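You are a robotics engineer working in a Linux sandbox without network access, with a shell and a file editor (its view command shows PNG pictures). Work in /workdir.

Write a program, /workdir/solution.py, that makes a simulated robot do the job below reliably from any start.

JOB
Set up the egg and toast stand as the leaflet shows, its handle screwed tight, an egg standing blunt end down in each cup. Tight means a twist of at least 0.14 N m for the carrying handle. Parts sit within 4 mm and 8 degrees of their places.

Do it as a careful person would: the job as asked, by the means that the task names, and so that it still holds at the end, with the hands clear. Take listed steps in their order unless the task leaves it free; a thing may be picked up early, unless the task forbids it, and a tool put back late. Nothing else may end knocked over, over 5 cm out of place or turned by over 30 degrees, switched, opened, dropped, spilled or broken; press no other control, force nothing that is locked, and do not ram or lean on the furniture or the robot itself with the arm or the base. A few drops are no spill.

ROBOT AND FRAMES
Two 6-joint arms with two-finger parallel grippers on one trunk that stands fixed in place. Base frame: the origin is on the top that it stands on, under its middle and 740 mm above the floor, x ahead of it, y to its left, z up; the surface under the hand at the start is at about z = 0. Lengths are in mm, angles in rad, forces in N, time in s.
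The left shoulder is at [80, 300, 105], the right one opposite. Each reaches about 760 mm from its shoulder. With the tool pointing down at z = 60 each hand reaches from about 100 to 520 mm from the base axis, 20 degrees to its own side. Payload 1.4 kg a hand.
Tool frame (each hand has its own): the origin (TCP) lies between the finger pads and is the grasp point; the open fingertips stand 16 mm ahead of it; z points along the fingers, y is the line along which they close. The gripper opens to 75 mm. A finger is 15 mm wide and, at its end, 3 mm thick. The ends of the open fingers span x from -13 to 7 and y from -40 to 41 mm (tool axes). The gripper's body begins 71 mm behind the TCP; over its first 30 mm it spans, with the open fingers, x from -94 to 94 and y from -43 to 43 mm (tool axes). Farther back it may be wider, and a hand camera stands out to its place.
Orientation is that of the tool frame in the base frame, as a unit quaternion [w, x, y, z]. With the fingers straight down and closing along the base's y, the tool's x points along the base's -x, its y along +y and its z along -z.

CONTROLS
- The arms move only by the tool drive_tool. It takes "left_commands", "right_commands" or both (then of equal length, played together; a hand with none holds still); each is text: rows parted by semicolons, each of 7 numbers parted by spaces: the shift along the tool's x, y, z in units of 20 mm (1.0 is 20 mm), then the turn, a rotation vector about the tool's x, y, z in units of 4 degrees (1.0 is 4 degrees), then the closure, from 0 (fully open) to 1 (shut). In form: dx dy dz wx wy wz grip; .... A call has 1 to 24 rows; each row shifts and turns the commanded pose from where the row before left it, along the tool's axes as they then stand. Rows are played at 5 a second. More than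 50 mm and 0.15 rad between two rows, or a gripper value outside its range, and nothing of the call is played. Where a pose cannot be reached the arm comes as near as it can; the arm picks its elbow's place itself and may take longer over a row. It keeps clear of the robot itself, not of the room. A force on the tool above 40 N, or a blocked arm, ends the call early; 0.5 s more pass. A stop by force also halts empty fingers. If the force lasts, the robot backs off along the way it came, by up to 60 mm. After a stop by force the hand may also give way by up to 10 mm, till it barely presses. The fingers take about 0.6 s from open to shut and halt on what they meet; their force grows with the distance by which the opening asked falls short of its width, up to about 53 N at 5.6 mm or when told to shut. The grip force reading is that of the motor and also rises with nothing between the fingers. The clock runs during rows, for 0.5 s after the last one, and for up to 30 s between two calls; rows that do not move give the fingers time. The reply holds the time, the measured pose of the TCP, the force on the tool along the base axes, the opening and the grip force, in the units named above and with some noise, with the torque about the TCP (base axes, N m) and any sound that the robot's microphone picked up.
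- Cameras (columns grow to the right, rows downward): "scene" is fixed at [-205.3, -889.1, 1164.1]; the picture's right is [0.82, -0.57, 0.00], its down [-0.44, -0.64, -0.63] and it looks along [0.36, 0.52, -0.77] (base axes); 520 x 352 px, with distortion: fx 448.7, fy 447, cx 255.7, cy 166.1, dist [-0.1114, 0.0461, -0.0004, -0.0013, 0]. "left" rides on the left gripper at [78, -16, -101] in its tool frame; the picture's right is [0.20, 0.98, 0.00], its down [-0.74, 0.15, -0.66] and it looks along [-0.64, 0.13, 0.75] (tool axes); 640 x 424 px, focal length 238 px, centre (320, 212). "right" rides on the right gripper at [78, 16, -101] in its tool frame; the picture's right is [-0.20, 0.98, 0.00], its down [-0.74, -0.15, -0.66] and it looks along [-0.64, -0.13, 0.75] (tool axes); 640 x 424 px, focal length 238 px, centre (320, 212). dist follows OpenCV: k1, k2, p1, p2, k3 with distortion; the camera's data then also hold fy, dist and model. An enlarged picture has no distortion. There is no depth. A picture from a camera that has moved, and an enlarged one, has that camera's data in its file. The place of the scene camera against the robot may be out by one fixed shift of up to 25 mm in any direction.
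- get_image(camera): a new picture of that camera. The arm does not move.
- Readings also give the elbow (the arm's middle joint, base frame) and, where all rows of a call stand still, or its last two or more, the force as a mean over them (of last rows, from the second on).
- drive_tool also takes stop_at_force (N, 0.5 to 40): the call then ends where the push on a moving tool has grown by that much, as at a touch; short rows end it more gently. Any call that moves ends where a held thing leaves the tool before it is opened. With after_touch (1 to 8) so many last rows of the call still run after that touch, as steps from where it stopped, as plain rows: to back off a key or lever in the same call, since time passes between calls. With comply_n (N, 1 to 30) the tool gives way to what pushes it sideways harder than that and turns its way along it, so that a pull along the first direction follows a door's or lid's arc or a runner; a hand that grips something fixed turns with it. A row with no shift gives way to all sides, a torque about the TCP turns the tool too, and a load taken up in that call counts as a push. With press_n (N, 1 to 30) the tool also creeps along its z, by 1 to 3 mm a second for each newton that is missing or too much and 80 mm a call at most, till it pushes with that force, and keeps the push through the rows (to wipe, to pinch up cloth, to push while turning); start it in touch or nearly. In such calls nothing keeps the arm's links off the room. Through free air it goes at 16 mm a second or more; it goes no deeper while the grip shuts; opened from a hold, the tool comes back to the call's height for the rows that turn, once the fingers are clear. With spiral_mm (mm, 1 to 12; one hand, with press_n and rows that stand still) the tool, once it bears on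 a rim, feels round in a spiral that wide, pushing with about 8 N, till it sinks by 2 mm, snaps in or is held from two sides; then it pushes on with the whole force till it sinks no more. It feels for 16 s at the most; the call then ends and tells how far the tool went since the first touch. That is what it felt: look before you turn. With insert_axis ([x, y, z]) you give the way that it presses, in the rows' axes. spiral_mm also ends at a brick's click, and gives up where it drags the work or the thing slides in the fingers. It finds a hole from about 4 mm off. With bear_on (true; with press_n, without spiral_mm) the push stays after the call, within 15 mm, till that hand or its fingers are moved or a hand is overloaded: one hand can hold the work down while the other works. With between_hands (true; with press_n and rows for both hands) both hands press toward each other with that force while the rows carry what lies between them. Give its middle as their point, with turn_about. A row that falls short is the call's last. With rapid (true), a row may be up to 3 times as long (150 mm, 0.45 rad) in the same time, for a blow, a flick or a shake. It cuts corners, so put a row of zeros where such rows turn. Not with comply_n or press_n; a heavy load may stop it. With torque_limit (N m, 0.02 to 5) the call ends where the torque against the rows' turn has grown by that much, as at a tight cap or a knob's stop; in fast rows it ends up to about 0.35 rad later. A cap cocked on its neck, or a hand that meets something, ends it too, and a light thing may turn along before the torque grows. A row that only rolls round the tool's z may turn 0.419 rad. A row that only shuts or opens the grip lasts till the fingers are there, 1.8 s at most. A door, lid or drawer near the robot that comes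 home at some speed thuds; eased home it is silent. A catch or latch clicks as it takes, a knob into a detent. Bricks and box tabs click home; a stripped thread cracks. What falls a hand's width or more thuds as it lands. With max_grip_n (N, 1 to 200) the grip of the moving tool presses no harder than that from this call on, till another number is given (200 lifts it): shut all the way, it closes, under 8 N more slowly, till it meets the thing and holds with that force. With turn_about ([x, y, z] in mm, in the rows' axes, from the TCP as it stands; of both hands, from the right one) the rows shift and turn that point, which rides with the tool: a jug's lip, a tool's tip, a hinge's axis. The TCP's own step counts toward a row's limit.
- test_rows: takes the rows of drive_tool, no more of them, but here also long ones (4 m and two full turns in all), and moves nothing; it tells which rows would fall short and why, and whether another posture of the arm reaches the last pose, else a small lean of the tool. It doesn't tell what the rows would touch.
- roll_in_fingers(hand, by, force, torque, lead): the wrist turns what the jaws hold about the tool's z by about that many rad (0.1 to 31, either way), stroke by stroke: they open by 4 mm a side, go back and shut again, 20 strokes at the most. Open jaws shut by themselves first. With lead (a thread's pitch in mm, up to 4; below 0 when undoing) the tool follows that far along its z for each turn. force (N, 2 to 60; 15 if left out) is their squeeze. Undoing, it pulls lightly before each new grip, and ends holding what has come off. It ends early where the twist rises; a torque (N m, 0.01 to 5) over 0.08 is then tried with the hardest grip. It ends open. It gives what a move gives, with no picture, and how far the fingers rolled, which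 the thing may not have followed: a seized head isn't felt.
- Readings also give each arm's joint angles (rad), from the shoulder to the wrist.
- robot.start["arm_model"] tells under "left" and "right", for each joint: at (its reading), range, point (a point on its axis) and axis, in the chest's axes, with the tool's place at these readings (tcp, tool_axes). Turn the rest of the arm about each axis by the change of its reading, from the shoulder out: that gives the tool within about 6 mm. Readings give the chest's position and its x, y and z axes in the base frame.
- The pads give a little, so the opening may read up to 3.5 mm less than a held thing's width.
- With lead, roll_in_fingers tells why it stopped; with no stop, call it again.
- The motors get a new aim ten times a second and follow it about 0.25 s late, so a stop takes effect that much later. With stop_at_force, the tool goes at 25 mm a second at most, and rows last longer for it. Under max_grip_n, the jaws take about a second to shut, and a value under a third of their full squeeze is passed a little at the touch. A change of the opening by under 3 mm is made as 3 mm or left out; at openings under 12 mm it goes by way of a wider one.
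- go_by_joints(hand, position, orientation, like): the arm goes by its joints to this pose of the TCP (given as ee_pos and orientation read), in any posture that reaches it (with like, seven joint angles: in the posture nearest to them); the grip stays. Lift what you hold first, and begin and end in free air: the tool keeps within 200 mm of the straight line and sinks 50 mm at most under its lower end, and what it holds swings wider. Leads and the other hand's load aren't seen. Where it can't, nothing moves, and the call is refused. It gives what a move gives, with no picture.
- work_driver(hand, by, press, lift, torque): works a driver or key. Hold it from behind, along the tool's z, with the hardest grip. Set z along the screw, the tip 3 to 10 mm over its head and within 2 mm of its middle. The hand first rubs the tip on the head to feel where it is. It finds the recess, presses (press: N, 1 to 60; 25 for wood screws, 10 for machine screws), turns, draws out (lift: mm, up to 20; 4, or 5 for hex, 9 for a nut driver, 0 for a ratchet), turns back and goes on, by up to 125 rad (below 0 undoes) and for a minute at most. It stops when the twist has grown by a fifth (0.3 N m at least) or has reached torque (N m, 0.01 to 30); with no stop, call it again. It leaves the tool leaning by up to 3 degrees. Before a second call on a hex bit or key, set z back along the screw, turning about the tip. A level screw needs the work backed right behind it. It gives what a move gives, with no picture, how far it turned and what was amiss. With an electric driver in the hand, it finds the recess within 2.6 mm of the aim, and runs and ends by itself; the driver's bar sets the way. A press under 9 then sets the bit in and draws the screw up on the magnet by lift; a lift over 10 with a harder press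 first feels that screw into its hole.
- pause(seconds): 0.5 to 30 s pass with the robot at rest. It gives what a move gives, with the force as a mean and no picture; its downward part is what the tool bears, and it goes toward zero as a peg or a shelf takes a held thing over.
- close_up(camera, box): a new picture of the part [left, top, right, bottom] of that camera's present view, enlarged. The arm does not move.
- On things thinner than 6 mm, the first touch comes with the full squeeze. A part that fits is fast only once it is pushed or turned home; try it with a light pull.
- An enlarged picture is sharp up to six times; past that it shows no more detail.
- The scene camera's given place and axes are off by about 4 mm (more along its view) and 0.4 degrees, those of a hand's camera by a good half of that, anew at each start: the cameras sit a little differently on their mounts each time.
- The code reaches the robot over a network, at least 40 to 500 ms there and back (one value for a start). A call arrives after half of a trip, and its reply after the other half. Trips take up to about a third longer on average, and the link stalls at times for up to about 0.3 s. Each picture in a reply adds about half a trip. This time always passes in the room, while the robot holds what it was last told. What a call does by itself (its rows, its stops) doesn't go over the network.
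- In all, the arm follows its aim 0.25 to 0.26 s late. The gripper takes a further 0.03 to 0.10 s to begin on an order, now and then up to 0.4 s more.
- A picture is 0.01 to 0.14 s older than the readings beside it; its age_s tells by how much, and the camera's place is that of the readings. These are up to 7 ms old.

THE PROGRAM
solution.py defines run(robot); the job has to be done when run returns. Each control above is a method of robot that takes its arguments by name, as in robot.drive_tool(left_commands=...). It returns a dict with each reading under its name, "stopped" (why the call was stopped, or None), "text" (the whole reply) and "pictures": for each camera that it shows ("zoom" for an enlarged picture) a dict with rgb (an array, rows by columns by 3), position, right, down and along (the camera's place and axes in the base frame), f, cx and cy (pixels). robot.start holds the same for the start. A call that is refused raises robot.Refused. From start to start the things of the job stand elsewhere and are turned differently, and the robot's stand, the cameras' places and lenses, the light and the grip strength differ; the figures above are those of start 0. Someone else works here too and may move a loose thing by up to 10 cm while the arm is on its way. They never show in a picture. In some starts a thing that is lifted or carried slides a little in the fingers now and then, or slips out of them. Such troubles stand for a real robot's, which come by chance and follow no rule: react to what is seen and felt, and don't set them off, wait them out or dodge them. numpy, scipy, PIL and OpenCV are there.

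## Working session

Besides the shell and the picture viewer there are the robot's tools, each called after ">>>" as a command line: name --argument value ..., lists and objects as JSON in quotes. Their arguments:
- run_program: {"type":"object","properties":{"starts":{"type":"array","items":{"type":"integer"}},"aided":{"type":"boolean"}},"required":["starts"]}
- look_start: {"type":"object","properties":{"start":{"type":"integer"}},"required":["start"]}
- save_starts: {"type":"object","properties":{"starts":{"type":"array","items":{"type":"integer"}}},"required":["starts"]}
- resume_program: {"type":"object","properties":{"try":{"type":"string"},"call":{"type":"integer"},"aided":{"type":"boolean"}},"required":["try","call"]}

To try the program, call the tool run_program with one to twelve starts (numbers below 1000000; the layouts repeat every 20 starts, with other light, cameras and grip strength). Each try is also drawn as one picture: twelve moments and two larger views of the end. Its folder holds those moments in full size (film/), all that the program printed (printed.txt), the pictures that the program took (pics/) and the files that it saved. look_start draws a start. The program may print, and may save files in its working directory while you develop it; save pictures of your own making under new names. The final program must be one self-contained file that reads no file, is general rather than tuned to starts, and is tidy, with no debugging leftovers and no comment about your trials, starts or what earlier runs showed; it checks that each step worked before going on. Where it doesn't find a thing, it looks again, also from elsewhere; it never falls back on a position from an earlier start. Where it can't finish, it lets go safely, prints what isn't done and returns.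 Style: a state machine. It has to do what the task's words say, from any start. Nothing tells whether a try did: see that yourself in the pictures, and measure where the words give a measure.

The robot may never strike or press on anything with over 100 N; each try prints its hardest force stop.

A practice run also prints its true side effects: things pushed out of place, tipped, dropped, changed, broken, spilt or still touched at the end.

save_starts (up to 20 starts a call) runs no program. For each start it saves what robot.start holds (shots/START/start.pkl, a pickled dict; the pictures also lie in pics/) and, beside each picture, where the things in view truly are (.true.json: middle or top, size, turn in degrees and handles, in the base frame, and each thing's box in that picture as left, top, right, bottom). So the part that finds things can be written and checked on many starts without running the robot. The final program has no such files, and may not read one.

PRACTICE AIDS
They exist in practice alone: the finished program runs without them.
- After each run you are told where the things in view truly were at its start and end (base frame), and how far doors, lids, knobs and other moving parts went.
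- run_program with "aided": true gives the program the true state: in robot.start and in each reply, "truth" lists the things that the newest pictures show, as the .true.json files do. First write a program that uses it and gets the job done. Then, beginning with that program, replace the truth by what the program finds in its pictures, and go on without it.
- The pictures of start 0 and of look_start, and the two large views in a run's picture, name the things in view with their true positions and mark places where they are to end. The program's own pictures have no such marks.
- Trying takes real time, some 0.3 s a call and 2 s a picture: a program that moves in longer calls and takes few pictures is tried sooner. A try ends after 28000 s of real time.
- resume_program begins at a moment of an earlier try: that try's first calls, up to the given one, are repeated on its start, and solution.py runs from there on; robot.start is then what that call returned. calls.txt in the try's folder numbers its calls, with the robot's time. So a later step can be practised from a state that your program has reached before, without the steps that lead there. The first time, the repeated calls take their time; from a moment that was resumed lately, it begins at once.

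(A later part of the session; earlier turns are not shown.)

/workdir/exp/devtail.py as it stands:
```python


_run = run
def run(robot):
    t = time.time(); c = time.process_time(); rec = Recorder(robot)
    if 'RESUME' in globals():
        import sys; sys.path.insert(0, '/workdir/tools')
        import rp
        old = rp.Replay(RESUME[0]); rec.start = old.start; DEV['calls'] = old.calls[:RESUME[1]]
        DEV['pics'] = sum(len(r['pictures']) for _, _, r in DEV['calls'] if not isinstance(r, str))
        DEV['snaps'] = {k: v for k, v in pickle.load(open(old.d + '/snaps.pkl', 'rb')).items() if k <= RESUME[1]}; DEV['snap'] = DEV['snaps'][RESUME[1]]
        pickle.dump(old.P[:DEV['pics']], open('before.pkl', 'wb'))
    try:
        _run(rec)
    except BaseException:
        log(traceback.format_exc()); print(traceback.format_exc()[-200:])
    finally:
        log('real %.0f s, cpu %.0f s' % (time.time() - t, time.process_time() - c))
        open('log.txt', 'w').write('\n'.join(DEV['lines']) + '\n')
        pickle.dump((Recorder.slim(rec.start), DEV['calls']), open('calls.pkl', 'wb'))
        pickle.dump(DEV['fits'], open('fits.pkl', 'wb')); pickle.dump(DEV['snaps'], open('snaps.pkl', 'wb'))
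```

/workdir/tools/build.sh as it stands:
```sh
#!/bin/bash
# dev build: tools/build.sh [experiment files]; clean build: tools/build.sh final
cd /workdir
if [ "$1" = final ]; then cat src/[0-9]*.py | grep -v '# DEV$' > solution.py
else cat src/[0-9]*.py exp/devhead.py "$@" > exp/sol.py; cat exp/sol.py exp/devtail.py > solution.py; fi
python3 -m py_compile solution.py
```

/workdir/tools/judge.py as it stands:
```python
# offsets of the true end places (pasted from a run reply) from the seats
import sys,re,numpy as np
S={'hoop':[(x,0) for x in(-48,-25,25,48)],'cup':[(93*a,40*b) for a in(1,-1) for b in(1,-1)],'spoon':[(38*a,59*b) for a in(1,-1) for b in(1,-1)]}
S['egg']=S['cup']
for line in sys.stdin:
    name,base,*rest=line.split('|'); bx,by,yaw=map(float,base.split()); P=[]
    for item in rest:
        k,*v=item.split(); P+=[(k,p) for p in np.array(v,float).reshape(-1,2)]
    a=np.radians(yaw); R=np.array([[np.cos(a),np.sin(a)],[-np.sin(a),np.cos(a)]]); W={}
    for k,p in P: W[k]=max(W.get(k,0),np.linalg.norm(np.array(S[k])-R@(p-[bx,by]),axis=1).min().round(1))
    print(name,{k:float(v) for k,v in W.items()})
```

```bash
cd /workdir; python3 tools/judge.py <<'E'
304|338 -147 5|hoop 363 -145 384 -144 289 -151 310 -149|cup 433 -179 242 -116 426 -99 248 -194|egg 242 -116 426 -100 248 -195 433 -179|spoon 305 -209 295 -91 381 -202
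310|303 -200 -163|hoop 329 -192 348 -186 254 -215 279 -207|cup 379 -135 403 -211 202 -189 225 -265|spoon 283 -268 249 -154 355 -246
311|303 -223 -3|hoop 256 -220 351 -225 282 -221 328 -225|cup 399 -188 393 -268 213 -178 208 -257|spoon 263 -280 269 -161 338 -284
312|361 -252 177|hoop 316 -250 412 -255 338 -251 385 -254|cup 455 -217 452 -296 269 -209 267 -288|spoon 320 -309 326 -191 396 -313
313|332 -233 -14|hoop 285 -221 382 -244 308 -227 356 -239|cup 432 -215 413 -293 251 -173 233 -250|spoon 281 -281 309 -166 355 -299
314|297 -233 -105|hoop 304 -209 285 -278 309 -187 290 -257|cup 283 -133 311 -333 359 -154 234 -312|spoon 230 -254 250 -181 344 -285
315|311 -170 -155|hoop 337 -158 355 -149 268 -190 286 -181|cup 412 -167 211 -174 379 -94 244 -246|spoon 302 -240 252 -132 371 -208
320|367 -199 175|hoop 322 -196 415 -204 342 -197 390 -201|cup 463 -168 456 -247 278 -152 271 -231|spoon 324 -254 334 -137 400 -261
E
python3 tools/sum.py 33 | head -c 14000
```

```text
304 {'hoop': 3.1, 'cup': 1.3, 'egg': 1.5, 'spoon': 0.5}
310 {'hoop': 3.2, 'cup': 1.3, 'spoon': 1.7}
311 {'hoop': 4.0, 'cup': 1.1, 'spoon': 1.4}
312 {'hoop': 3.1, 'cup': 2.2, 'spoon': 0.2}
313 {'hoop': 3.5, 'cup': 1.7, 'spoon': 0.7}
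314 {'hoop': 1.4, 'cup': 0.9, 'spoon': 0.5}
315 {'hoop': 3.6, 'cup': 1.5, 'spoon': 0.9}
320 {'hoop': 3.1, 'cup': 1.0, 'spoon': 0.5}
033_start304
 | 16 handle R25 ...hTW...hTssssssss (0.64,0.48) 0.0,-0.7,0° | 159 hoop L28* W.....h...h..h...hT | 217 hoop R8 W..hT  1.5,-0.2,1° | 253 hoop Rw48 W..hT  0.9,-0.5,5° | 282 hoop L32 W.....h.hT  1.5,1.0,3° | 322 hoop Rw44 W...h....hT  0.6,-0.8,0° | 368 salt R40 .....h...hT  0.7,-0.9,0° | 408 cup R8 ....hT  0.0,-0.0,2° | 435 cup R8 ...hT  0.5,-0.5,1° | 459 cup R8 ..hT  0.5,-0.3,1° | 483 cup R24 .....hT  1.6,-0.6,1° | 512 egg R0 ....hT  1.9,0.3,1° | 539 egg R8 ...hT  0.7,-0.3,1° | 563 egg R8 ...hT  0.3,0.2,3° | 586 egg R0 ...hT  1.0,0.1,2° | 609 spoon R15 .hTW.h.hT  0.5,-0.4,1° | 645 spoon R15 .hT  1.1,0.6,2° | 671 spoon R25 .....hT  1.1,0.7,2° | 705 spoon R40 ...hT  0.9,0.4,2°
  749 1184s FINAL xxxxxxxxxxxxxxxxxx worst 2.0 1.4 5 2
  749 1184s real 1532 s, cpu 85 s
033_start310
 | 16 handle R20 ...h.hTssssssss (0.77,0.49) 0.1,-0.5,0° | 139 hoop L32* ....h..h.h....hT | 190 hoop R8 W....hT  0.9,-0.7,0° | 223 hoop Rw48 W.....h..hT  0.7,-0.7,0° | 263 hoop L32 W.....hT.h.hT  0.5,-0.6,1° | 314 hoop L32 W..hT  1.8,-0.1,1° | 351 salt R0 .....h.h..hT  0.7,-1.1,0° | 392 cup R8 ....hT  0.3,-0.8,1° | 419 cup R8 .....h.hTW..hT.hT.....hT  0.7,-0.2,1° | 478 cup R8 ..h.....h.hT  0.7,-0.3,2° | 521 cup R0 ...hT  1.0,-0.6,1° | 550 egg R0 .....h.h...hT  1.9,-0.1,2° | 589 egg R0 ....hT  0.2,-0.1,1° | 615 egg R0 .....h...hT  0.6,-0.2,1° | 648 egg R0 ..hT  0.7,-0.4,2° | 673 spoon R5 ..h.hT  1.2,-0.6,1° | 704 spoon R15 ....h.....hT  3.5,1.5,5° | 741 spoon R25 ..hT  0.8,0.3,2° | 767 spoon R35 .....h..hT  1.6,0.1,2°
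  827 1060s FINAL xxxxxxxxxxxxxxxxxx worst 2.6 2.5 6 1
  827 1060s real 1403 s, cpu 98 s
033_start311
 | 17 handle R10 .hTssssssss (0.63,0.64) 0.2,-0.8,0° | 124 hoop R16* W...hT | 160 hoop R8 W..h.hT  1.0,-0.8,0° | 199 hoop Rw48 W....hT  0.4,-0.8,0° | 233 hoop R36 W.....h...h.hT  0.6,-0.9,0° | 286 hoop Rw44 W...hT  0.6,-0.8,0° | 318 salt R10 ..hT  0.9,-1.0,0° | 344 cup R8 .....h..h.hT  1.9,-1.1,2° | 379 cup R8 ..h.hT  0.9,-0.3,0° | 403 cup R8 .hT  0.6,-0.5,2° | 422 cup R0 ..hT  1.4,-0.4,2° | 447 egg R8 ....hT  0.5,-0.0,1° | 472 egg R0 ..hT  0.7,-0.3,1° | 495 egg R0 ..hT  0.6,-0.2,1° | 517 egg R0 ..hT  0.2,-0.3,1° | 541 spoon R15 .hT  1.0,-1.4,2° | 565 spoon R15 .h.hT  2.4,-0.1,3° | 589 spoon R15 ...hT  0.5,-0.8,2° | 617 spoon R25 .....hT  1.4,-0.2,2°
  658 886s FINAL xxxxxxxxxxxxxxxxxx worst 1.8 0.5 5 2
  658 886s real 1149 s, cpu 74 s
033_start312
 | 16 handle R10 
  24 62s   ! drive_tool ['stopped in row 5 (right hand): the held thing left the tool; the commanded pose is now the measured one']
  25 64s SETBACK the right arm was held up: stopped in row 5 (right hand): the held thing left the tool; the commanded pose is now the measured one
  26 67s LOST handle [391.8 -39.3 34.4]
  36 88s FALLEN handle [454.0 -17.0 14.8] 87.48 36.84 [0.64 0.91 0.66] #54
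   | 36 handle R120* 
  55 132s SETBACK the handle is not where it was let go
  65 154s FALLEN handle [139.3 -127.4 13.5] 86.92 99.35 [0.63 0.85 0.76] #86
   | 65 handle R65 ...h.....h.hTssssssss (0.55,0.59) 0.1,-0.7,0° | 192 hoop Rw32* W.hT | 218 hoop R8 W.hT  0.7,-1.1,0° | 246 hoop Rw48 W....hT  0.5,-0.8,0° | 278 hoop R44 W..hT  1.1,-0.7,5° | 314 hoop Rw48 W..h.....hT  0.9,-0.7,5° | 357 salt R0 ....hT  0.6,-1.2,0° | 388 cup R8 ..hT  0.4,-0.4,2° | 412 cup R8 .....h..hT  1.0,-0.9,2° | 446 cup R8 .....h..hT  1.7,-0.6,3° | 478 cup R24 .h...h.hTW.hT  1.0,-0.2,2° | 520 egg R8 ..hT  0.5,-0.2,1° | 542 egg R0 ..h..hT  0.3,-0.5,1° | 572 egg R0 ..hT  0.6,0.4,2° | 594 egg R0 ..hT  0.7,0.2,1° | 620 spoon R5 .hT  0.5,-1.3,2° | 644 spoon R15 ..hT  2.4,0.5,2° | 669 spoon R15 ....hT  0.6,-0.2,1° | 698 spoon R25 ..hT  1.1,0.2,2°
  735 1333s FINAL xxxxxxxxxxxxxxxxxx worst 2.2 -0.1 6 2
  735 1333s real 1641 s, cpu 99 s
033_start313
 | 22 handle R15 .hTssssssss (0.53,0.54) 0.1,-0.5,0° | 133 hoop R24* W.....h.hT | 178 hoop R8 W.hT  0.8,-0.8,0° | 203 hoop Rw48 W.....h.h...hT.....hT..hT.hT  0.5,-0.8,0° | 273 hoop R48 W.....h.....h.hT  1.2,-0.6,5° | 333 hoop Rw48 W...hT..hT.....hT  0.5,-0.7,0° | 387 salt R40 ..h....h.....hT  0.5,-1.0,0° | 432 cup R8 .hT  1.4,-0.3,1° | 455 cup R8 .hT  1.0,-0.9,2° | 474 cup R8 ....hTW..hT  1.0,-0.2,0° | 513 cup R24 ...h..h...hT  0.9,-0.2,1° | 551 egg R0 ..hT  0.3,-0.5,2° | 575 egg R0 ...hT  0.8,-0.9,0° | 601 egg R0 ..h...hT  1.5,-0.3,3° | 630 egg R0 .hT  1.0,0.9,1° | 653 spoon R10 .hT  0.9,-2.2,2° | 677 spoon R15 ..hT  1.6,0.1,2° | 703 spoon R20 .....hT  2.0,-0.6,2° | 735 spoon R30 ..hT  1.7,-0.4,2°
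  776 1287s FINAL xxxxxxxxxxxxxxxxxx worst 4.1 1.1 6 3
  776 1287s real 1642 s, cpu 87 s
033_start314
 | 25 handle R10 ...hTssssssss (0.63,0.49) 0.1,-0.5,0° | 139 hoop Lw52 W....h..hT  0.6,-0.8,0° | 174 hoop Rw48 W..hT  0.5,-0.6,0° | 202 hoop R24 W..hT  0.2,-0.4,0° | 238 hoop R36 W..h..hT  0.8,-1.1,2° | 275 salt R40 ..h.h.hT  0.3,-1.0,0° | 302 cup R8 ..h.hT  0.5,-0.6,2° | 330 cup R0 .h.hT  0.9,0.2,2° | 353 cup R8 ...hT  1.0,-0.8,1° | 375 cup R8 ....hT  0.9,-1.0,2° | 404 egg R0 .hT  0.2,0.2,1° | 424 egg R8 .hT  1.1,0.9,3° | 442 egg R0 
  448 742s   ! drive_tool ['stopped in row 6 (right hand): the held thing left the tool; the commanded pose is now the measured one']
  449 743s SETBACK the right arm was held up: stopped in row 6 (right hand): the held thing left the tool; the commanded pose is now the measured one
  450 747s LOST egg [414.3 -452.7 45.5]
  460 767s FALLEN egg [414.6 -452.6 30.1] 1.29 -60.52 [1.00 0.89 1.00] #319
   | 460 egg R0 ...hT  0.2,0.3,1° | 485 egg R0 ..hT  0.3,0.1,2° | 505 spoon R15 ..hT  1.8,-0.6,2° | 531 spoon R10 ...hT  1.0,-0.7,2° | 556 spoon R15 ...hT  1.9,0.5,5°  1.9,0.5,5° | 582 spoon R5 ..hT  1.5,1.2,1° | 605 spoon R25 ...h...hT  0.7,0.3,3°
  651 1055s FINAL xxxxxxxxxxxxxxxxxx worst 2.6 1.1 4 1
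  651 1055s real 1311 s, cpu 75 s
033_start315
 | 16 handle R25 ..hTssssssss (0.66,0.47) 0.0,-0.1,0° | 128 hoop L32* .....h..hT | 167 hoop R8 W....hT  0.9,-0.4,5° | 203 hoop Rw52 W..hT  1.0,-0.6,5° | 231 hoop L28 W...h....hT  0.4,-0.7,0° | 271 hoop Rw48 W....h.hT  0.3,-0.8,0° | 308 salt R10 ...hT  0.2,-1.0,0° | 334 cup R8 ...h..hTW....hT  0.5,-0.1,1° | 378 cup R8 .hTW..hT  0.7,-0.3,0° | 413 cup R8 .....hTW....hT  0.5,-0.3,2° | 458 cup R8 ..hTW..hT  1.0,-0.5,1° | 493 egg R8 ....h..hT  1.2,0.3,3° | 523 egg R0 .hT  0.5,-0.3,1° | 542 egg R8 .h..hT  0.6,0.8,2° | 567 egg R0 .hT  0.4,0.3,1° | 588 spoon R5 ....h.....h.hT  1.1,1.3,3° | 628 spoon R15 ..hT  1.9,-0.7,3° | 655 spoon R25 ..hT  0.5,0.5,2° | 681 spoon R40 .h..hT  2.1,-0.8,3°
  726 1002s FINAL xxxxxxxxxxxxxxxxxx worst 2.6 0.6 5 1
  726 1002s real 1299 s, cpu 90 s
033_start320
 | 16 handle R25 ...hTssssssss (0.40,0.46) 0.1,-0.6,0° | 128 hoop Rw36* W.....h.hT | 167 hoop R4 W...hT  0.8,-0.7,2° | 203 hoop Rw52 W.....hT  0.5,-0.7,0° | 241 hoop Rw52* W.....h..hT | 279 hoop R0 W..hT  0.7,0.2,1° | 314 hoop L44 W..h.h..hT  1.1,-0.5,5° | 364 salt R40 ...hT  0.9,-0.8,0° | 391 cup R8 ...h.hTW.h....hT  1.1,0.0,1° | 438 cup R8 ...h..hTW...hT  0.6,-0.2,0° | 479 cup R8 ....hT  0.9,-0.8,2° | 505 cup R24 ....h..h.hT  3.0,1.1,0° | 542 egg R8 .....hT  0.3,-0.4,1° | 569 egg R8 ...hT  0.5,0.1,1° | 592 egg R0 ..h..hT  0.6,-0.1,1° | 623 egg R0 
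  631 1050s   ! drive_tool ['stopped in row 6 (right hand): the held thing left the tool; the commanded pose is now the measured one']
  632 1052s SETBACK the right arm was held up: stopped in row 6 (right hand): the held thing left the tool; the commanded pose is now the measured one
  633 1055s LOST egg [459.9 -473.9 42.1]
  644 1080s FALLEN egg [457.5 -477.2 31.7] 1.48 109.75 [1.00 1.00 0.93] #386
   | 644 egg R0 ..hT  0.6,0.6,1° | 666 spoon R15 ...h.....hT  1.4,-2.0,2° | 705 spoon R15 ...hT  0.9,-1.1,2° | 733 spoon R30 ...hT  1.0,-2.2,2° | 761 spoon R40 ..hTW..hT  2.0,-2.0,2°
  817 1332s FINAL xxxxxxxxxxxxxxxxxx worst 2.4 0.3 5 1
  817 1332s real 1701 s, cpu 99 s
```

```bash
cd /workdir && for s in 304 310 311 312 313 314 315 320; do echo $s; grep -h -B1 "MID spoon" runs/033_start$s/log.txt | grep -v '^--' | paste - - | awk '{$2="";print}' | sed 's/SEATED spoon True//; s/[0-9]* [0-9]*s MID spoon/ mid/' | cut -c1-110; done | head -c 9000
```

```text
304
645   [-0.25 -0.47 -0.36] 1.22 2.14  mid [0.03 0.62] at [38.0 59.0]
671   [0.75 -0.86 0.55] 1.76 0.99  mid [-0.12 0.52] at [38.0 -59.0]
705   [0.08 -1.12 0.70] 1.54 2.36  mid [-0.17 0.28] at [-38.0 59.0]
737   [0.66 -0.63 0.37] 1.80 0.84  mid [0.02 0.91] at [-38.0 -59.0]
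749   [-0.63 -1.59 0.38] 2.15 0.82  mid [-0.42 0.39] at [38.0 59.0]
749   [-0.20 -1.94 0.51] 2.45 1.74  mid [-0.19 0.32] at [38.0 -59.0]
749   [-0.02 -1.47 0.34] 1.87 1.11  mid [-0.04 0.26] at [-38.0 59.0]
749   [0.10 -1.43 -0.53] 2.58 0.67  mid [-0.04 0.95] at [-38.0 -59.0]
310
704   [0.29 1.15 -0.57] 1.03 1.51  mid [-0.23 0.35] at [-38.0 -59.0]
741   [-3.2 1.5 1.5] 4.87 0.62  mid [0.92 -0.24] at [-38.0 59.0]
767   [0.34 0.70 0.27] 2.39 2.61  mid [-0.78 -1.20] at [38.0 -59.0]
817   [1.37 0.86 0.15] 1.79 0.81  mid [0.45 -0.51] at [38.0 59.0]
827   [0.72 2.48 -0.38] 2.72 0.33  mid [0.33 -0.00] at [38.0 59.0]
827   [-0.38 2.38 2.47] 3.80 1.37  mid [-0.23 -1.13] at [38.0 -59.0]
827   [-1.04 2.39 -0.90] 3.05 0.66  mid [0.29 -0.09] at [-38.0 59.0]
827   [-0.61 1.24 0.00] 1.59 0.77  mid [0.32 0.10] at [-38.0 -59.0]
311
565   [-0.05 -0.96 -1.36] 1.77 0.88  mid [-0.62 0.58] at [38.0 59.0]
589   [-2.30 -0.73 -0.11] 2.80 1.74  mid [-0.30 0.91] at [38.0 -59.0]
617   [-0.39 -0.32 -0.84] 1.59 1.42  mid [0.47 0.88] at [-38.0 59.0]
648   [-0.13 -1.36 -0.20] 1.99 1.41  mid [0.75 0.26] at [-38.0 -59.0]
658   [-0.54 -1.48 -0.65] 2.23 0.71  mid [-0.12 0.54] at [38.0 59.0]
658   [-0.21 -1.75 -0.20] 2.55 2.21  mid [0.05 0.59] at [38.0 -59.0]
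658   [0.28 -1.07 0.14] 2.35 1.15  mid [0.37 1.11] at [-38.0 59.0]
658   [0.43 -1.72 -0.29] 2.12 2.49  mid [0.51 0.24] at [-38.0 -59.0]
312
644   [0.20 0.48 -1.31] 1.92 1.49  mid [-1.27 -0.51] at [-38.0 -59.0]
669   [2.30 0.76 0.54] 2.24 0.94  mid [0.74 -0.61] at [-38.0 59.0]
698   [-0.14 0.58 -0.22] 1.26 1.71  mid [0.20 -0.54] at [38.0 -59.0]
725   [1.14 -0.01 0.24] 1.77 1.31  mid [0.26 -1.39] at [38.0 59.0]
735   [0.10 0.91 -0.71] 2.14 1.41  mid [0.02 -1.06] at [38.0 59.0]
735   [-0.04 1.20 -0.45] 2.25 1.63  mid [0.22 -0.86] at [38.0 -59.0]
735   [0.89 1.97 -0.70] 2.32 0.96  mid [0.39 -0.12] at [-38.0 59.0]
735   [-0.33 1.36 -1.35] 2.70 0.75  mid [-0.74 -1.10] at [-38.0 -59.0]
313
677   [0.12 -0.92 -2.23] 1.80 1.15  mid [-0.12 0.73] at [38.0 59.0]
703   [-1.53 -0.40 0.06] 2.23 1.67  mid [-0.08 1.07] at [38.0 -59.0]
735   [-1.97 0.19 -0.60] 2.16 1.05  mid [-0.16 1.02] at [-38.0 59.0]
764   [0.08 -1.69 -0.40] 2.20 1.21  mid [0.58 0.28] at [-38.0 -59.0]
776   [0.88 -1.76 -0.55] 2.55 0.78  mid [0.20 0.49] at [38.0 59.0]
776   [0.3 -4.1 -0.3] 3.95 3.17  mid [0.26 -0.48] at [38.0 -59.0]
776   [-0.31 -1.44 -0.40] 2.60 2.25  mid [-0.10 0.96] at [-38.0 59.0]
776   [-0.22 -2.55 0.01] 3.09 0.16  mid [-0.04 0.30] at [-38.0 -59.0]
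314
531   [-1.19 1.33 -0.60] 1.75 0.50  mid [-0.13 0.10] at [-38.0 59.0]
556   [0.13 0.98 -0.72] 1.61 0.76  mid [0.74 -0.38] at [38.0 59.0]
582   [1.77 0.66 0.50] 4.90 0.64  mid [5.7 -1.6] at [-38.0 -59.0]
582   [1.77 0.66 0.50] 4.90 0.64  mid [5.7 -1.6] at [-38.0 -59.0]
605   [1.42 0.49 1.16] 1.29 1.45  mid [1.84 -0.63] at [-38.0 -59.0]
641   [0.27 0.69 0.32] 2.66 0.50  mid [2.43 -0.49] at [38.0 -59.0]
651   [-0.15 2.55 -0.15] 3.18 0.57  mid [-0.28 -0.38] at [38.0 59.0]
651   [-0.48 1.47 -0.81] 2.14 0.19  mid [-0.36 -0.51] at [38.0 -59.0]
651   [-0.63 2.18 -0.26] 2.71 0.69  mid [-0.28 -0.30] at [-38.0 59.0]
651   [0.26 1.17 -0.85] 2.33 0.92  mid [-0.64 -0.79] at [-38.0 -59.0]
315
628   [-0.09 1.14 1.27] 2.91 1.72  mid [1.93 -0.64] at [-38.0 -59.0]
655   [-1.37 1.31 -0.69] 2.71 1.17  mid [0.69 -0.13] at [-38.0 59.0]
681   [-0.09 0.51 0.49] 1.82 1.43  mid [0.88 -0.87] at [38.0 -59.0]
714   [-1.07 1.85 -0.85] 3.06 0.87  mid [1.27 0.25] at [38.0 59.0]
726   [0.47 2.59 -0.82] 2.97 0.14  mid [0.26 -0.15] at [38.0 59.0]
726   [0.15 0.68 0.58] 1.37 0.13  mid [-0.00 -0.57] at [38.0 -59.0]
726   [-0.14 2.39 -1.26] 2.53 1.27  mid [0.34 0.10] at [-38.0 59.0]
726   [0.20 0.88 -0.33] 1.28 1.05  mid [0.64 -0.22] at [-38.0 -59.0]
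320
705   [0.80 1.20 -2.05] 1.97 1.27  mid [-0.45 -0.12] at [-38.0 -59.0]
733   [0.13 0.88 -1.12] 1.88 1.31  mid [-0.54 -0.73] at [-38.0 59.0]
761   [0.92 0.43 -2.23] 1.93 1.65  mid [-0.48 -0.68] at [38.0 -59.0]
806   [-1.52 1.36 -1.97] 1.95 1.70  mid [-0.47 -0.11] at [38.0 59.0]
817   [-0.48 2.34 -0.77] 3.16 1.24  mid [-0.23 -0.57] at [38.0 59.0]
817   [0.48 0.99 -0.95] 2.37 1.01  mid [0.57 -1.20] at [38.0 -59.0]
817   [0.07 1.50 -0.85] 2.37 0.26  mid [-0.22 -0.67] at [-38.0 59.0]
817   [-0.02 1.95 -1.12] 2.56 0.02  mid [0.04 -0.42] at [-38.0 -59.0]
```

```bash
cd /workdir && tools/build.sh final && mkdir -p keep/v31 && cp -r src keep/v31/ && cp solution.py keep/v31/final.py && diff keep/v30/final.py solution.py; md5sum solution.py; grep -n -i -E "DEV|log\(|open\(['\"]|truth|pickle" solution.py | head
```

```text
1251c1251
<         """Goes round obstacles to a set of joint angles, and brings empty fingers to a gap on the way."""
---
>         """Goes round obstacles to a set of joint angles, and brings empty fingers to a gap, first or on the way."""
1255c1255,1260
<         if gap is not None:
---
>         if gap is None:
>             if abs(goal - arm.q).max() < (0.005 if part else 0.04):
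>                 return
>         elif gap < arm.gap - 20:
>             self.open(hand, gap)
>         else:
1257,1258d1261
<         elif abs(goal - arm.q).max() < (0.005 if part else 0.04):
<             return
2084c2087,2088
< EASY = 6.5      # a plan that costs less is not worth a way by a second seat
---
> EASY = 6.5          # a plan that costs less is not worth a way by a second seat
> SPOON_ASIDE = 2.8   # a spoon whose middle is farther off leans in its hole
2157a2162,2163
>         if seat.kind.name == "spoon" and seat.tries < 5 and length(apply(error, SPOON.middle)[:2]) > SPOON_ASIDE:
>             return False
3554786912831e85df8122b79a4c9f60  solution.py
97:    """The covariance of a twist, from standard deviations along and about the axes of a frame."""
382:    r, g, b = np.moveaxis(np.log(rgb.astype(np.float32) + 40), -1, 0)
1354:        self.first = {camera: self.develop(camera, picture) for camera, picture in robot.start["pictures"].items()}
1373:    def develop(self, camera, picture):
1397:                return self.develop(camera, self.robot.close_up(camera=camera, box=frame)["pictures"]["zoom"])
1398:        return self.develop(camera, self.robot.get_image(camera=camera)["pictures"][camera])
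1566:        cost = length(rays + unit(side)) + 0.8 * abs(np.log(ranges)) + 0.06 * length(q - self.world.arms[hand].q)
```

>>> run_program --starts '[316,317,318,319,321,322,323,325,326,327]'

```text
start 316: the program ran to its end; ended at 999 s after 724 calls; force stops 0; side effects: none; picture: runs/034_start316/film.png
truly, at the start (base frame, mm): cruet base middle [303.0, -161.0, 17.0], turned 0.0 degrees; toast hoop middle [410.0, 190.0, 47.0], turned -93.0 degrees; egg cup middle [262.0, -355.0, 25.0], turned -89.0 degrees; boiled egg middle [452.0, -353.0, 31.0], turned -89.0 degrees; egg spoon middle [237.0, 193.0, 57.0], turned -93.0 degrees; toast hoop middle [408.0, 145.0, 47.0], turned -93.0 degrees; egg cup middle [265.0, -438.0, 25.0], turned -89.0 degrees; boiled egg middle [374.0, -355.0, 31.0], turned -89.0 degrees; egg spoon middle [234.0, 133.0, 57.0], turned -93.0 degrees; toast hoop middle [406.0, 100.0, 47.0], turned -93.0 degrees; egg cup middle [231.0, -556.0, 25.0], turned -76.0 degrees; boiled egg middle [454.0, -433.0, 31.0], turned -89.0 degrees; egg spoon middle [231.0, 73.0, 57.0], turned -93.0 degrees; toast hoop middle [404.0, 55.0, 47.0], turned -93.0 degrees; egg cup middle [351.0, -523.0, 25.0], turned -89.0 degrees; boiled egg middle [376.0, -435.0, 31.0], turned -89.0 degrees
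truly, at the end (base frame, mm): cruet base middle [303.0, -161.0, 17.0], turned -1.0 degrees; toast hoop middle [350.0, -162.0, 51.0], turned 179.0 degrees; egg cup middle [395.0, -202.0, 29.0], turned -59.0 degrees; boiled egg middle [210.0, -121.0, 63.0], turned -106.0 degrees; egg spoon middle [262.0, -221.0, 61.0], turned 180.0 degrees; toast hoop middle [254.0, -161.0, 51.0], turned 180.0 degrees; egg cup middle [396.0, -123.0, 29.0], turned 31.0 degrees; boiled egg middle [395.0, -202.0, 63.0], turned -135.0 degrees; egg spoon middle [265.0, -101.0, 61.0], turned 179.0 degrees; toast hoop middle [275.0, -160.0, 51.0], turned 179.0 degrees; egg cup middle [210.0, -121.0, 29.0], turned 98.0 degrees; boiled egg middle [209.0, -201.0, 63.0], turned -29.0 degrees; egg spoon middle [340.0, -220.0, 61.0], turned 180.0 degrees; toast hoop middle [325.0, -161.0, 51.0], turned -1.0 degrees; egg cup middle [209.0, -200.0, 29.0], turned -59.0 degrees; boiled egg middle [396.0, -122.0, 63.0], turned 1.0 degrees
Setback: the right arm was held up: stopped in row 6 (right hand): the held thing left the tool; the commanded pose is now the measured one
Setback: the right arm was held up: stopped in row 3 (right hand): the held thing left the tool; the commanded pose is now the measured one
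The stand is set up.

start 317: the program ran to its end; ended at 1150 s after 716 calls; force stops 0; side effects: none; picture: runs/034_start317/film.png
truly, at the start (base frame, mm): cruet base middle [391.0, -194.0, 17.0], turned -85.0 degrees; toast hoop middle [435.0, 202.0, 47.0], turned -98.0 degrees; egg cup middle [287.0, -365.0, 25.0], turned 8.0 degrees; boiled egg middle [463.0, -400.0, 31.0], turned -90.0 degrees; egg spoon middle [263.0, 222.0, 57.0], turned -98.0 degrees; toast hoop middle [429.0, 158.0, 47.0], turned -98.0 degrees; egg cup middle [273.0, -480.0, 25.0], turned -90.0 degrees; boiled egg middle [385.0, -400.0, 31.0], turned -90.0 degrees; egg spoon middle [255.0, 163.0, 57.0], turned -98.0 degrees; toast hoop middle [422.0, 113.0, 47.0], turned -98.0 degrees; egg cup middle [292.0, -604.0, 25.0], turned 174.0 degrees; boiled egg middle [463.0, -480.0, 31.0], turned -90.0 degrees; egg spoon middle [246.0, 103.0, 57.0], turned -98.0 degrees; toast hoop middle [416.0, 69.0, 47.0], turned -98.0 degrees; egg cup middle [357.0, -567.0, 25.0], turned -90.0 degrees; boiled egg middle [385.0, -480.0, 31.0], turned -90.0 degrees
truly, at the end (base frame, mm): cruet base middle [391.0, -194.0, 17.0], turned -85.0 degrees; toast hoop middle [389.0, -166.0, 51.0], turned -85.0 degrees; egg cup middle [423.0, -98.0, 29.0], turned 58.0 degrees; boiled egg middle [423.0, -98.0, 63.0], turned -41.0 degrees; egg spoon middle [329.0, -161.0, 61.0], turned -85.0 degrees; toast hoop middle [386.0, -146.0, 51.0], turned -85.0 degrees; egg cup middle [437.0, -283.0, 29.0], turned -86.0 degrees; boiled egg middle [344.0, -105.0, 63.0], turned 78.0 degrees; egg spoon middle [334.0, -236.0, 61.0], turned -86.0 degrees; toast hoop middle [394.0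, -245.0, 51.0], turned -85.0 degrees; egg cup middle [344.0, -105.0, 29.0], turned 14.0 degrees; boiled egg middle [358.0, -290.0, 63.0], turned 5.0 degrees; egg spoon middle [453.0, -227.0, 61.0], turned -86.0 degrees; toast hoop middle [393.0, -216.0, 51.0], turned -85.0 degrees; egg cup middle [358.0, -290.0, 29.0], turned -126.0 degrees; boiled egg middle [437.0, -284.0, 63.0], turned -88.0 degrees
Setback: something is in the way of the hoop
The stand is set up.

start 318: the program ran to its end; ended at 1132 s after 636 calls; force stops 0; side effects: none; picture: runs/034_start318/film.png
truly, at the start (base frame, mm): cruet base middle [313.0, -188.0, 17.0], turned -12.0 degrees; toast hoop middle [426.0, 193.0, 47.0], turned -98.0 degrees; egg cup middle [262.0, -378.0, 25.0], turned -93.0 degrees; boiled egg middle [451.0, -392.0, 31.0], turned -93.0 degrees; toast hoop middle [420.0, 149.0, 47.0], turned -98.0 degrees; egg cup middle [257.0, -461.0, 25.0], turned -93.0 degrees; boiled egg middle [374.0, -388.0, 31.0], turned -93.0 degrees; toast hoop middle [414.0, 104.0, 47.0], turned -98.0 degrees; egg cup middle [225.0, -527.0, 25.0], turned -30.0 degrees; boiled egg middle [447.0, -472.0, 31.0], turned -93.0 degrees; toast hoop middle [407.0, 60.0, 47.0], turned -98.0 degrees; egg cup middle [366.0, -546.0, 25.0], turned -96.0 degrees; boiled egg middle [369.0, -467.0, 31.0], turned -93.0 degrees; salt pot middle [458.0, -578.0, 33.0], turned 178.0 degrees; green tray middle [348.0, -471.0, 6.0], turned -93.0 degrees; green tray middle [336.0, 110.0, 11.0], turned -98.0 degrees
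truly, at the end (base frame, mm): cruet base middle [313.0, -188.0, 17.0], turned -12.0 degrees; toast hoop middle [360.0, -198.0, 51.0], turned 168.0 degrees; egg cup middle [412.0, -168.0, 29.0], turned 13.0 degrees; boiled egg middle [214.0, -209.0, 64.0], turned -44.0 degrees; egg spoon middle [263.0, -237.0, 61.0], turned 168.0 degrees; toast hoop middle [266.0, -178.0, 51.0], turned 168.0 degrees; egg cup middle [230.0, -130.0, 29.0], turned 61.0 degrees; boiled egg middle [395.0, -246.0, 63.0], turned -165.0 degrees; egg spoon middle [338.0, -253.0, 61.0], turned 168.0 degrees; toast hoop middle [285.0, -182.0, 51.0], turned 168.0 degrees; egg cup middle [395.0, -246.0, 29.0], turned 65.0 degrees; boiled egg middle [230.0, -130.0, 63.0], turned 180.0 degrees; egg spoon middle [287.0, -122.0, 61.0], turned 168.0 degrees; toast hoop middle [337.0, -193.0, 51.0], turned 168.0 degrees; egg cup middle [214.0, -209.0, 29.0], turned 118.0 degrees; boiled egg middle [412.0, -167.0, 63.0], turned 13.0 degrees
The stand is set up.

start 319: the program ran to its end; ended at 1083 s after 816 calls; force stops 0; side effects: none; picture: runs/034_start319/film.png
truly, at the start (base frame, mm): cruet base middle [339.0, -179.0, 17.0], turned 109.0 degrees; toast hoop middle [393.0, 210.0, 47.0], turned -90.0 degrees; egg cup middle [223.0, -397.0, 25.0], turned -90.0 degrees; boiled egg middle [413.0, -400.0, 31.0], turned -90.0 degrees; egg spoon middle [220.0, 205.0, 57.0], turned -90.0 degrees; toast hoop middle [393.0, 165.0, 47.0], turned -90.0 degrees; egg cup middle [231.0, -512.0, 25.0], turned 25.0 degrees; boiled egg middle [335.0, -400.0, 31.0], turned -90.0 degrees; egg spoon middle [220.0, 145.0, 57.0], turned -90.0 degrees; toast hoop middle [393.0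, 120.0, 47.0], turned -90.0 degrees; egg cup middle [183.0, -589.0, 25.0], turned 44.0 degrees; boiled egg middle [413.0, -480.0, 31.0], turned -90.0 degrees; egg spoon middle [220.0, 85.0, 57.0], turned -90.0 degrees; toast hoop middle [393.0, 75.0, 47.0], turned -90.0 degrees; egg cup middle [307.0, -567.0, 25.0], turned -90.0 degrees; boiled egg middle [335.0, -480.0, 31.0], turned -90.0 degrees
truly, at the end (base frame, mm): cruet base middle [339.0, -179.0, 17.0], turned 109.0 degrees; toast hoop middle [329.0, -153.0, 51.0], turned -71.0 degrees; egg cup middle [345.0, -78.0, 29.0], turned 5.0 degrees; boiled egg middle [270.0, -105.0, 64.0], turned -59.0 degrees; egg spoon middle [296.0, -235.0, 61.0], turned 109.0 degrees; toast hoop middle [323.0, -134.0, 51.0], turned -70.0 degrees; egg cup middle [407.0, -254.0, 29.0], turned 59.0 degrees; boiled egg middle [345.0, -78.0, 63.0], turned -39.0 degrees; egg spoon middle [271.0, -162.0, 61.0], turned -71.0 degrees; toast hoop middle [356.0, -225.0, 51.0], turned -71.0 degrees; boiled egg middle [333.0, -280.0, 63.0], turned -67.0 degrees; egg spoon middle [407.0, -195.0, 61.0], turned -71.0 degrees; toast hoop middle [346.0, -200.0, 51.0], turned -71.0 degrees; egg cup middle [333.0, -280.0, 29.0], turned -86.0 degrees; boiled egg middle [408.0, -254.0, 63.0], turned -120.0 degrees; egg spoon middle [382.0, -124.0, 61.0], turned 109.0 degrees
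Setback: the spoon does not go in
The stand is set up.

start 321: the program ran to its end; ended at 1046 s after 743 calls; force stops 0; side effects: none; picture: runs/034_start321/film.png
truly, at the start (base frame, mm): cruet base middle [264.0, -287.0, 17.0], turned 176.0 degrees; toast hoop middle [385.0, 98.0, 47.0], turned -90.0 degrees; egg cup middle [223.0, -497.0, 25.0], turned -90.0 degrees; boiled egg middle [413.0, -500.0, 31.0], turned -90.0 degrees; egg spoon middle [212.0, 93.0, 57.0], turned -90.0 degrees; toast hoop middle [386.0, 53.0, 47.0], turned -90.0 degrees; egg cup middle [223.0, -580.0, 25.0], turned -90.0 degrees; boiled egg middle [335.0, -500.0, 31.0], turned -90.0 degrees; egg spoon middle [213.0, 33.0, 57.0], turned -90.0 degrees; toast hoop middle [386.0, 8.0, 47.0], turned -90.0 degrees; egg cup middle [53.0, -645.0, 21.0], turned 142.0 degrees; boiled egg middle [413.0, -580.0, 31.0], turned -90.0 degrees; egg spoon middle [213.0, -27.0, 57.0], turned -90.0 degrees; egg cup middle [303.0, -649.0, 25.0], turned 14.0 degrees; boiled egg middle [335.0, -580.0, 31.0], turned -90.0 degrees; egg spoon middle [213.0, -87.0, 57.0], turned -90.0 degrees
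truly, at the end (base frame, mm): cruet base middle [264.0, -287.0, 17.0], turned 176.0 degrees; toast hoop middle [216.0, -283.0, 51.0], turned -4.0 degrees; egg cup middle [353.0, -333.0, 29.0], turned -124.0 degrees; boiled egg middle [174.0, -241.0, 64.0], turned 129.0 degrees; egg spoon middle [222.0, -343.0, 61.0], turned 176.0 degrees; toast hoop middle [315.0, -290.0, 51.0], turned -4.0 degrees; egg cup middle [359.0, -253.0, 29.0], turned -34.0 degrees; boiled egg middle [359.0, -253.0, 63.0], turned -52.0 degrees; egg spoon middle [230.0, -225.0, 61.0], turned 176.0 degrees; toast hoop middle [239.0, -285.0, 51.0], turned -4.0 degrees; egg cup middle [174.0, -241.0, 29.0], turned 2.0 degrees; boiled egg middle [169.0, -319.0, 63.0], turned 10.0 degrees; egg spoon middle [297.0, -348.0, 61.0], turned 176.0 degrees; toast hoop middle [286.0, -288.0, 51.0], turned -4.0 degrees; egg cup middle [168.0, -319.0, 29.0], turned 97.0 degrees; boiled egg middle [353.0, -333.0, 64.0], turned -110.0 degrees
Setback: the cup is not where it was
Setback: the right arm was held up: stopped in row 6 (right hand): the held thing left the tool; the commanded pose is now the measured one
The stand is set up.

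start 322: the program ran to its end; ended at 919 s after 628 calls; force stops 0; side effects: none; picture: runs/034_start322/film.png
truly, at the start (base frame, mm): cruet base middle [298.0, -197.0, 17.0], turned -164.0 degrees; toast hoop middle [361.0, 213.0, 47.0], turned -92.0 degrees; egg cup middle [193.0, -391.0, 25.0], turned -87.0 degrees; boiled egg middle [383.0, -384.0, 31.0], turned -87.0 degrees; egg spoon middle [188.0, 214.0, 57.0], turned -92.0 degrees; toast hoop middle [359.0, 168.0, 47.0], turned -92.0 degrees; egg cup middle [198.0, -474.0, 25.0], turned -87.0 degrees; boiled egg middle [305.0, -388.0, 31.0], turned -87.0 degrees; egg spoon middle [186.0, 154.0, 57.0], turned -92.0 degrees; toast hoop middle [358.0, 123.0, 47.0], turned -92.0 degrees; egg cup middle [211.0, -588.0, 25.0], turned 104.0 degrees; boiled egg middle [388.0, -464.0, 31.0], turned -87.0 degrees; egg spoon middle [184.0, 94.0, 57.0], turned -92.0 degrees; toast hoop middle [356.0, 78.0, 47.0], turned -92.0 degrees; egg cup middle [276.0, -549.0, 25.0], turned 5.0 degrees; boiled egg middle [310.0, -468.0, 31.0], turned -87.0 degrees
truly, at the end (base frame, mm): cruet base middle [298.0, -197.0, 17.0], turned -164.0 degrees; toast hoop middle [344.0, -184.0, 51.0], turned -164.0 degrees; egg cup middle [376.0, -134.0, 29.0], turned -26.0 degrees; boiled egg middle [376.0, -133.0, 63.0], turned -96.0 degrees; egg spoon middle [277.0, -264.0, 61.0], turned -164.0 degrees; toast hoop middle [251.0, -211.0, 51.0], turned -164.0 degrees; egg cup middle [398.0, -210.0, 29.0], turned -71.0 degrees; boiled egg middle [220.0, -261.0, 63.0], turned -102.0 degrees; egg spoon middle [246.0, -151.0, 61.0], turned -164.0 degrees; toast hoop middle [274.0, -204.0, 51.0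], turned -164.0 degrees; egg cup middle [198.0, -184.0, 29.0], turned 0.0 degrees; boiled egg middle [198.0, -184.0, 63.0], turned 48.0 degrees; egg spoon middle [351.0, -244.0, 61.0], turned -164.0 degrees; toast hoop middle [322.0, -190.0, 51.0], turned -164.0 degrees; egg cup middle [220.0, -261.0, 29.0], turned -25.0 degrees; boiled egg middle [398.0, -211.0, 63.0], turned -162.0 degrees
The stand is set up.

start 323: the program ran to its end; ended at 1214 s after 722 calls; force stops 0; side effects: none; picture: runs/034_start323/film.png
truly, at the start (base frame, mm): cruet base middle [311.0, -292.0, 17.0], turned 16.0 degrees; toast hoop middle [443.0, 110.0, 47.0], turned -90.0 degrees; egg cup middle [293.0, -463.0, 25.0], turned 171.0 degrees; boiled egg middle [463.0, -500.0, 31.0], turned -90.0 degrees; toast hoop middle [443.0, 65.0, 47.0], turned -90.0 degrees; egg cup middle [273.0, -580.0, 25.0], turned -90.0 degrees; boiled egg middle [385.0, -500.0, 31.0], turned -90.0 degrees; egg spoon middle [270.0, 45.0, 57.0], turned -90.0 degrees; egg cup middle [77.0, -516.0, 21.0], turned 138.0 degrees; boiled egg middle [463.0, -580.0, 31.0], turned -90.0 degrees; egg spoon middle [270.0, -15.0, 57.0], turned -90.0 degrees; egg cup middle [357.0, -667.0, 25.0], turned -90.0 degrees; boiled egg middle [385.0, -580.0, 31.0], turned -90.0 degrees; egg spoon middle [270.0, -75.0, 57.0], turned -90.0 degrees; salt pot middle [491.0, -663.0, 33.0], turned -176.0 degrees; green tray middle [365.0, -585.0, 6.0], turned -90.0 degrees
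truly, at the end (base frame, mm): cruet base middle [311.0, -292.0, 17.0], turned 16.0 degrees; toast hoop middle [265.0, -305.0, 51.0], turned -164.0 degrees; egg cup middle [390.0, -227.0, 29.0], turned -145.0 degrees; boiled egg middle [233.0, -355.0, 63.0], turned -162.0 degrees; egg spoon middle [258.0, -245.0, 61.0], turned -163.0 degrees; toast hoop middle [357.0, -279.0, 51.0], turned -164.0 degrees; egg cup middle [233.0, -355.0, 29.0], turned -149.0 degrees; boiled egg middle [411.0, -305.0, 63.0], turned -30.0 degrees; egg spoon middle [291.0, -358.0, 61.0], turned -164.0 degrees; toast hoop middle [288.0, -299.0, 51.0], turned -164.0 degrees; egg cup middle [411.0, -305.0, 29.0], turned -101.0 degrees; boiled egg middle [211.0, -279.0, 63.0], turned -15.0 degrees; egg spoon middle [332.0, -224.0, 61.0], turned -163.0 degrees; toast hoop middle [335.0, -284.0, 51.0], turned -164.0 degrees; egg cup middle [211.0, -279.0, 29.0], turned -59.0 degrees; boiled egg middle [390.0, -227.0, 63.0], turned -104.0 degrees
The stand is set up.

start 325: the program ran to its end; ended at 958 s after 677 calls; force stops 0; side effects: none; picture: runs/034_start325/film.png
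truly, at the start (base frame, mm): cruet base middle [389.0, -189.0, 17.0], turned -66.0 degrees; toast hoop middle [443.0, 210.0, 47.0], turned -90.0 degrees; egg cup middle [273.0, -397.0, 25.0], turned -90.0 degrees; boiled egg middle [463.0, -400.0, 31.0], turned -90.0 degrees; egg spoon middle [270.0, 205.0, 57.0], turned -90.0 degrees; toast hoop middle [443.0, 165.0, 47.0], turned -90.0 degrees; egg cup middle [273.0, -480.0, 25.0], turned -90.0 degrees; boiled egg middle [385.0, -400.0, 31.0], turned -90.0 degrees; egg spoon middle [270.0, 145.0, 57.0], turned -90.0 degrees; toast hoop middle [443.0, 120.0, 47.0], turned -90.0 degrees; egg cup middle [162.0, -481.0, 21.0], turned -33.0 degrees; boiled egg middle [463.0, -480.0, 31.0], turned -90.0 degrees; egg spoon middle [270.0, 85.0, 57.0], turned -90.0 degrees; toast hoop middle [443.0, 75.0, 47.0], turned -90.0 degrees; egg cup middle [357.0, -567.0, 25.0], turned -90.0 degrees; boiled egg middle [385.0, -480.0, 31.0], turned -90.0 degrees
truly, at the end (base frame, mm): cruet base middle [389.0, -189.0, 17.0], turned -66.0 degrees; toast hoop middle [379.0, -167.0, 51.0], turned -66.0 degrees; egg cup middle [387.0, -88.0, 29.0], turned -36.0 degrees; boiled egg middle [391.0, -291.0, 63.0], turned -171.0 degrees; egg spoon middle [320.0, -179.0, 61.0], turned -66.0 degrees; toast hoop middle [369.0, -145.0, 51.0], turned -66.0 degrees; egg cup middle [390.0, -290.0, 29.0], turned -111.0 degrees; boiled egg middle [464.0, -257.0, 63.0], turned 8.0 degrees; egg spoon middle [350.0, -248.0, 61.0], turned -66.0 degrees; toast hoop middle [408.0, -231.0, 51.0], turned -66.0 degrees; egg cup middle [464.0, -258.0, 29.0], turned 6.0 degrees; boiled egg middle [313.0, -120.0, 63.0], turned -171.0 degrees; egg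 spoon middle [427.0, -131.0, 61.0], turned -66.0 degrees; toast hoop middle [399.0, -212.0, 51.0], turned -66.0 degrees; egg cup middle [314.0, -120.0, 29.0], turned 39.0 degrees; boiled egg middle [387.0, -87.0, 63.0], turned -6.0 degrees
The stand is set up.

start 326: the program ran to its end; ended at 911 s after 666 calls; force stops 0; side effects: none; picture: runs/034_start326/film.png
truly, at the start (base frame, mm): cruet base middle [341.0, -132.0, 17.0], turned -128.0 degrees; toast hoop middle [443.0, 260.0, 47.0], turned -90.0 degrees; egg cup middle [273.0, -347.0, 25.0], turned -90.0 degrees; boiled egg middle [443.0, -314.0, 31.0], turned -174.0 degrees; egg spoon middle [270.0, 255.0, 57.0], turned -90.0 degrees; toast hoop middle [443.0, 215.0, 47.0], turned -90.0 degrees; egg cup middle [273.0, -430.0, 25.0], turned -90.0 degrees; boiled egg middle [385.0, -350.0, 31.0], turned -90.0 degrees; egg spoon middle [270.0, 195.0, 57.0], turned -90.0 degrees; toast hoop middle [443.0, 170.0, 47.0], turned -90.0 degrees; egg cup middle [246.0, -496.0, 25.0], turned 102.0 degrees; boiled egg middle [463.0, -430.0, 31.0], turned -90.0 degrees; egg spoon middle [270.0, 135.0, 57.0], turned -90.0 degrees; toast hoop middle [443.0, 125.0, 47.0], turned -90.0 degrees; egg cup middle [357.0, -517.0, 25.0], turned -90.0 degrees; boiled egg middle [385.0, -430.0, 31.0], turned -90.0 degrees
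truly, at the end (base frame, mm): cruet base middle [341.0, -132.0, 17.0], turned -128.0 degrees; toast hoop middle [357.0, -113.0, 51.0], turned -128.0 degrees; egg cup middle [429.0, -83.0, 29.0], turned -99.0 degrees; boiled egg middle [430.0, -83.0, 63.0], turned -126.0 degrees; egg spoon middle [271.0, -125.0, 61.0], turned -128.0 degrees; toast hoop middle [371.0, -95.0, 51.0], turned -128.0 degrees; egg cup middle [315.0, -230.0, 29.0], turned -131.0 degrees; boiled egg middle [316.0, -230.0, 63.0], turned -41.0 degrees; egg spoon middle [364.0, -198.0, 61.0], turned -128.0 degrees; toast hoop middle [311.0, -170.0, 51.0], turned -128.0 degrees; egg cup middle [367.0, -35.0, 29.0], turned -131.0 degrees; boiled egg middle [253.0, -180.0, 64.0], turned -83.0 degrees; egg spoon middle [318.0, -65.0, 61.0], turned -128.0 degrees; toast hoop middle [326.0, -152.0, 51.0], turned -128.0 degrees; egg cup middle [253.0, -180.0, 29.0], turned -39.0 degrees; boiled egg middle [367.0, -34.0, 63.0], turned -40.0 degrees
Setback: something is in the way of the salt pot
The stand is set up.

start 327: the program ran to its end; ended at 1054 s after 709 calls; force stops 0; side effects: none; picture: runs/034_start327/film.png
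truly, at the start (base frame, mm): cruet base middle [350.0, -270.0, 17.0], turned -6.0 degrees; toast hoop middle [435.0, 159.0, 47.0], turned -91.0 degrees; egg cup middle [263.0, -441.0, 25.0], turned -88.0 degrees; boiled egg middle [453.0, -437.0, 31.0], turned -88.0 degrees; egg spoon middle [262.0, 156.0, 57.0], turned -91.0 degrees; toast hoop middle [434.0, 114.0, 47.0], turned -91.0 degrees; egg cup middle [267.0, -547.0, 25.0], turned -141.0 degrees; boiled egg middle [375.0, -440.0, 31.0], turned -88.0 degrees; egg spoon middle [261.0, 96.0, 57.0], turned -91.0 degrees; toast hoop middle [434.0, 69.0, 47.0], turned -91.0 degrees; egg cup middle [236.0, -647.0, 25.0], turned 142.0 degrees; boiled egg middle [456.0, -517.0, 31.0], turned -88.0 degrees; egg spoon middle [260.0, 36.0, 57.0], turned -91.0 degrees; toast hoop middle [433.0, 24.0, 47.0], turned -91.0 degrees; boiled egg middle [378.0, -520.0, 31.0], turned -88.0 degrees; egg spoon middle [259.0, -24.0, 57.0], turned -91.0 degrees
truly, at the end (base frame, mm): cruet base middle [350.0, -270.0, 17.0], turned -6.0 degrees; toast hoop middle [303.0, -266.0, 51.0], turned 174.0 degrees; egg cup middle [446.0, -239.0, 29.0], turned -79.0 degrees; boiled egg middle [262.0, -222.0, 64.0], turned 57.0 degrees; egg spoon middle [307.0, -325.0, 61.0], turned 174.0 degrees; toast hoop middle [400.0, -274.0, 51.0], turned -6.0 degrees; egg cup middle [439.0, -319.0, 29.0], turned -162.0 degrees; boiled egg middle [439.0, -319.0, 63.0], turned -155.0 degrees; egg spoon middle [319.0, -208.0, 61.0], turned 174.0 degrees; toast hoop middle [322.0, -267.0, 51.0], turned 174.0 degrees; egg cup middle [262.0, -222.0, 29.0], turned -44.0 degrees; boiled egg middle [254.0, -301.0, 63.0], turned -4.0 degrees; egg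 spoon middle [383.0, -332.0, 61.0], turned 174.0 degrees; toast hoop middle [375.0, -273.0, 51.0], turned 174.0 degrees; egg cup middle [254.0, -301.0, 29.0], turned 11.0 degrees; boiled egg middle [446.0, -239.0, 63.0], turned -35.0 degrees
The stand is set up.
```

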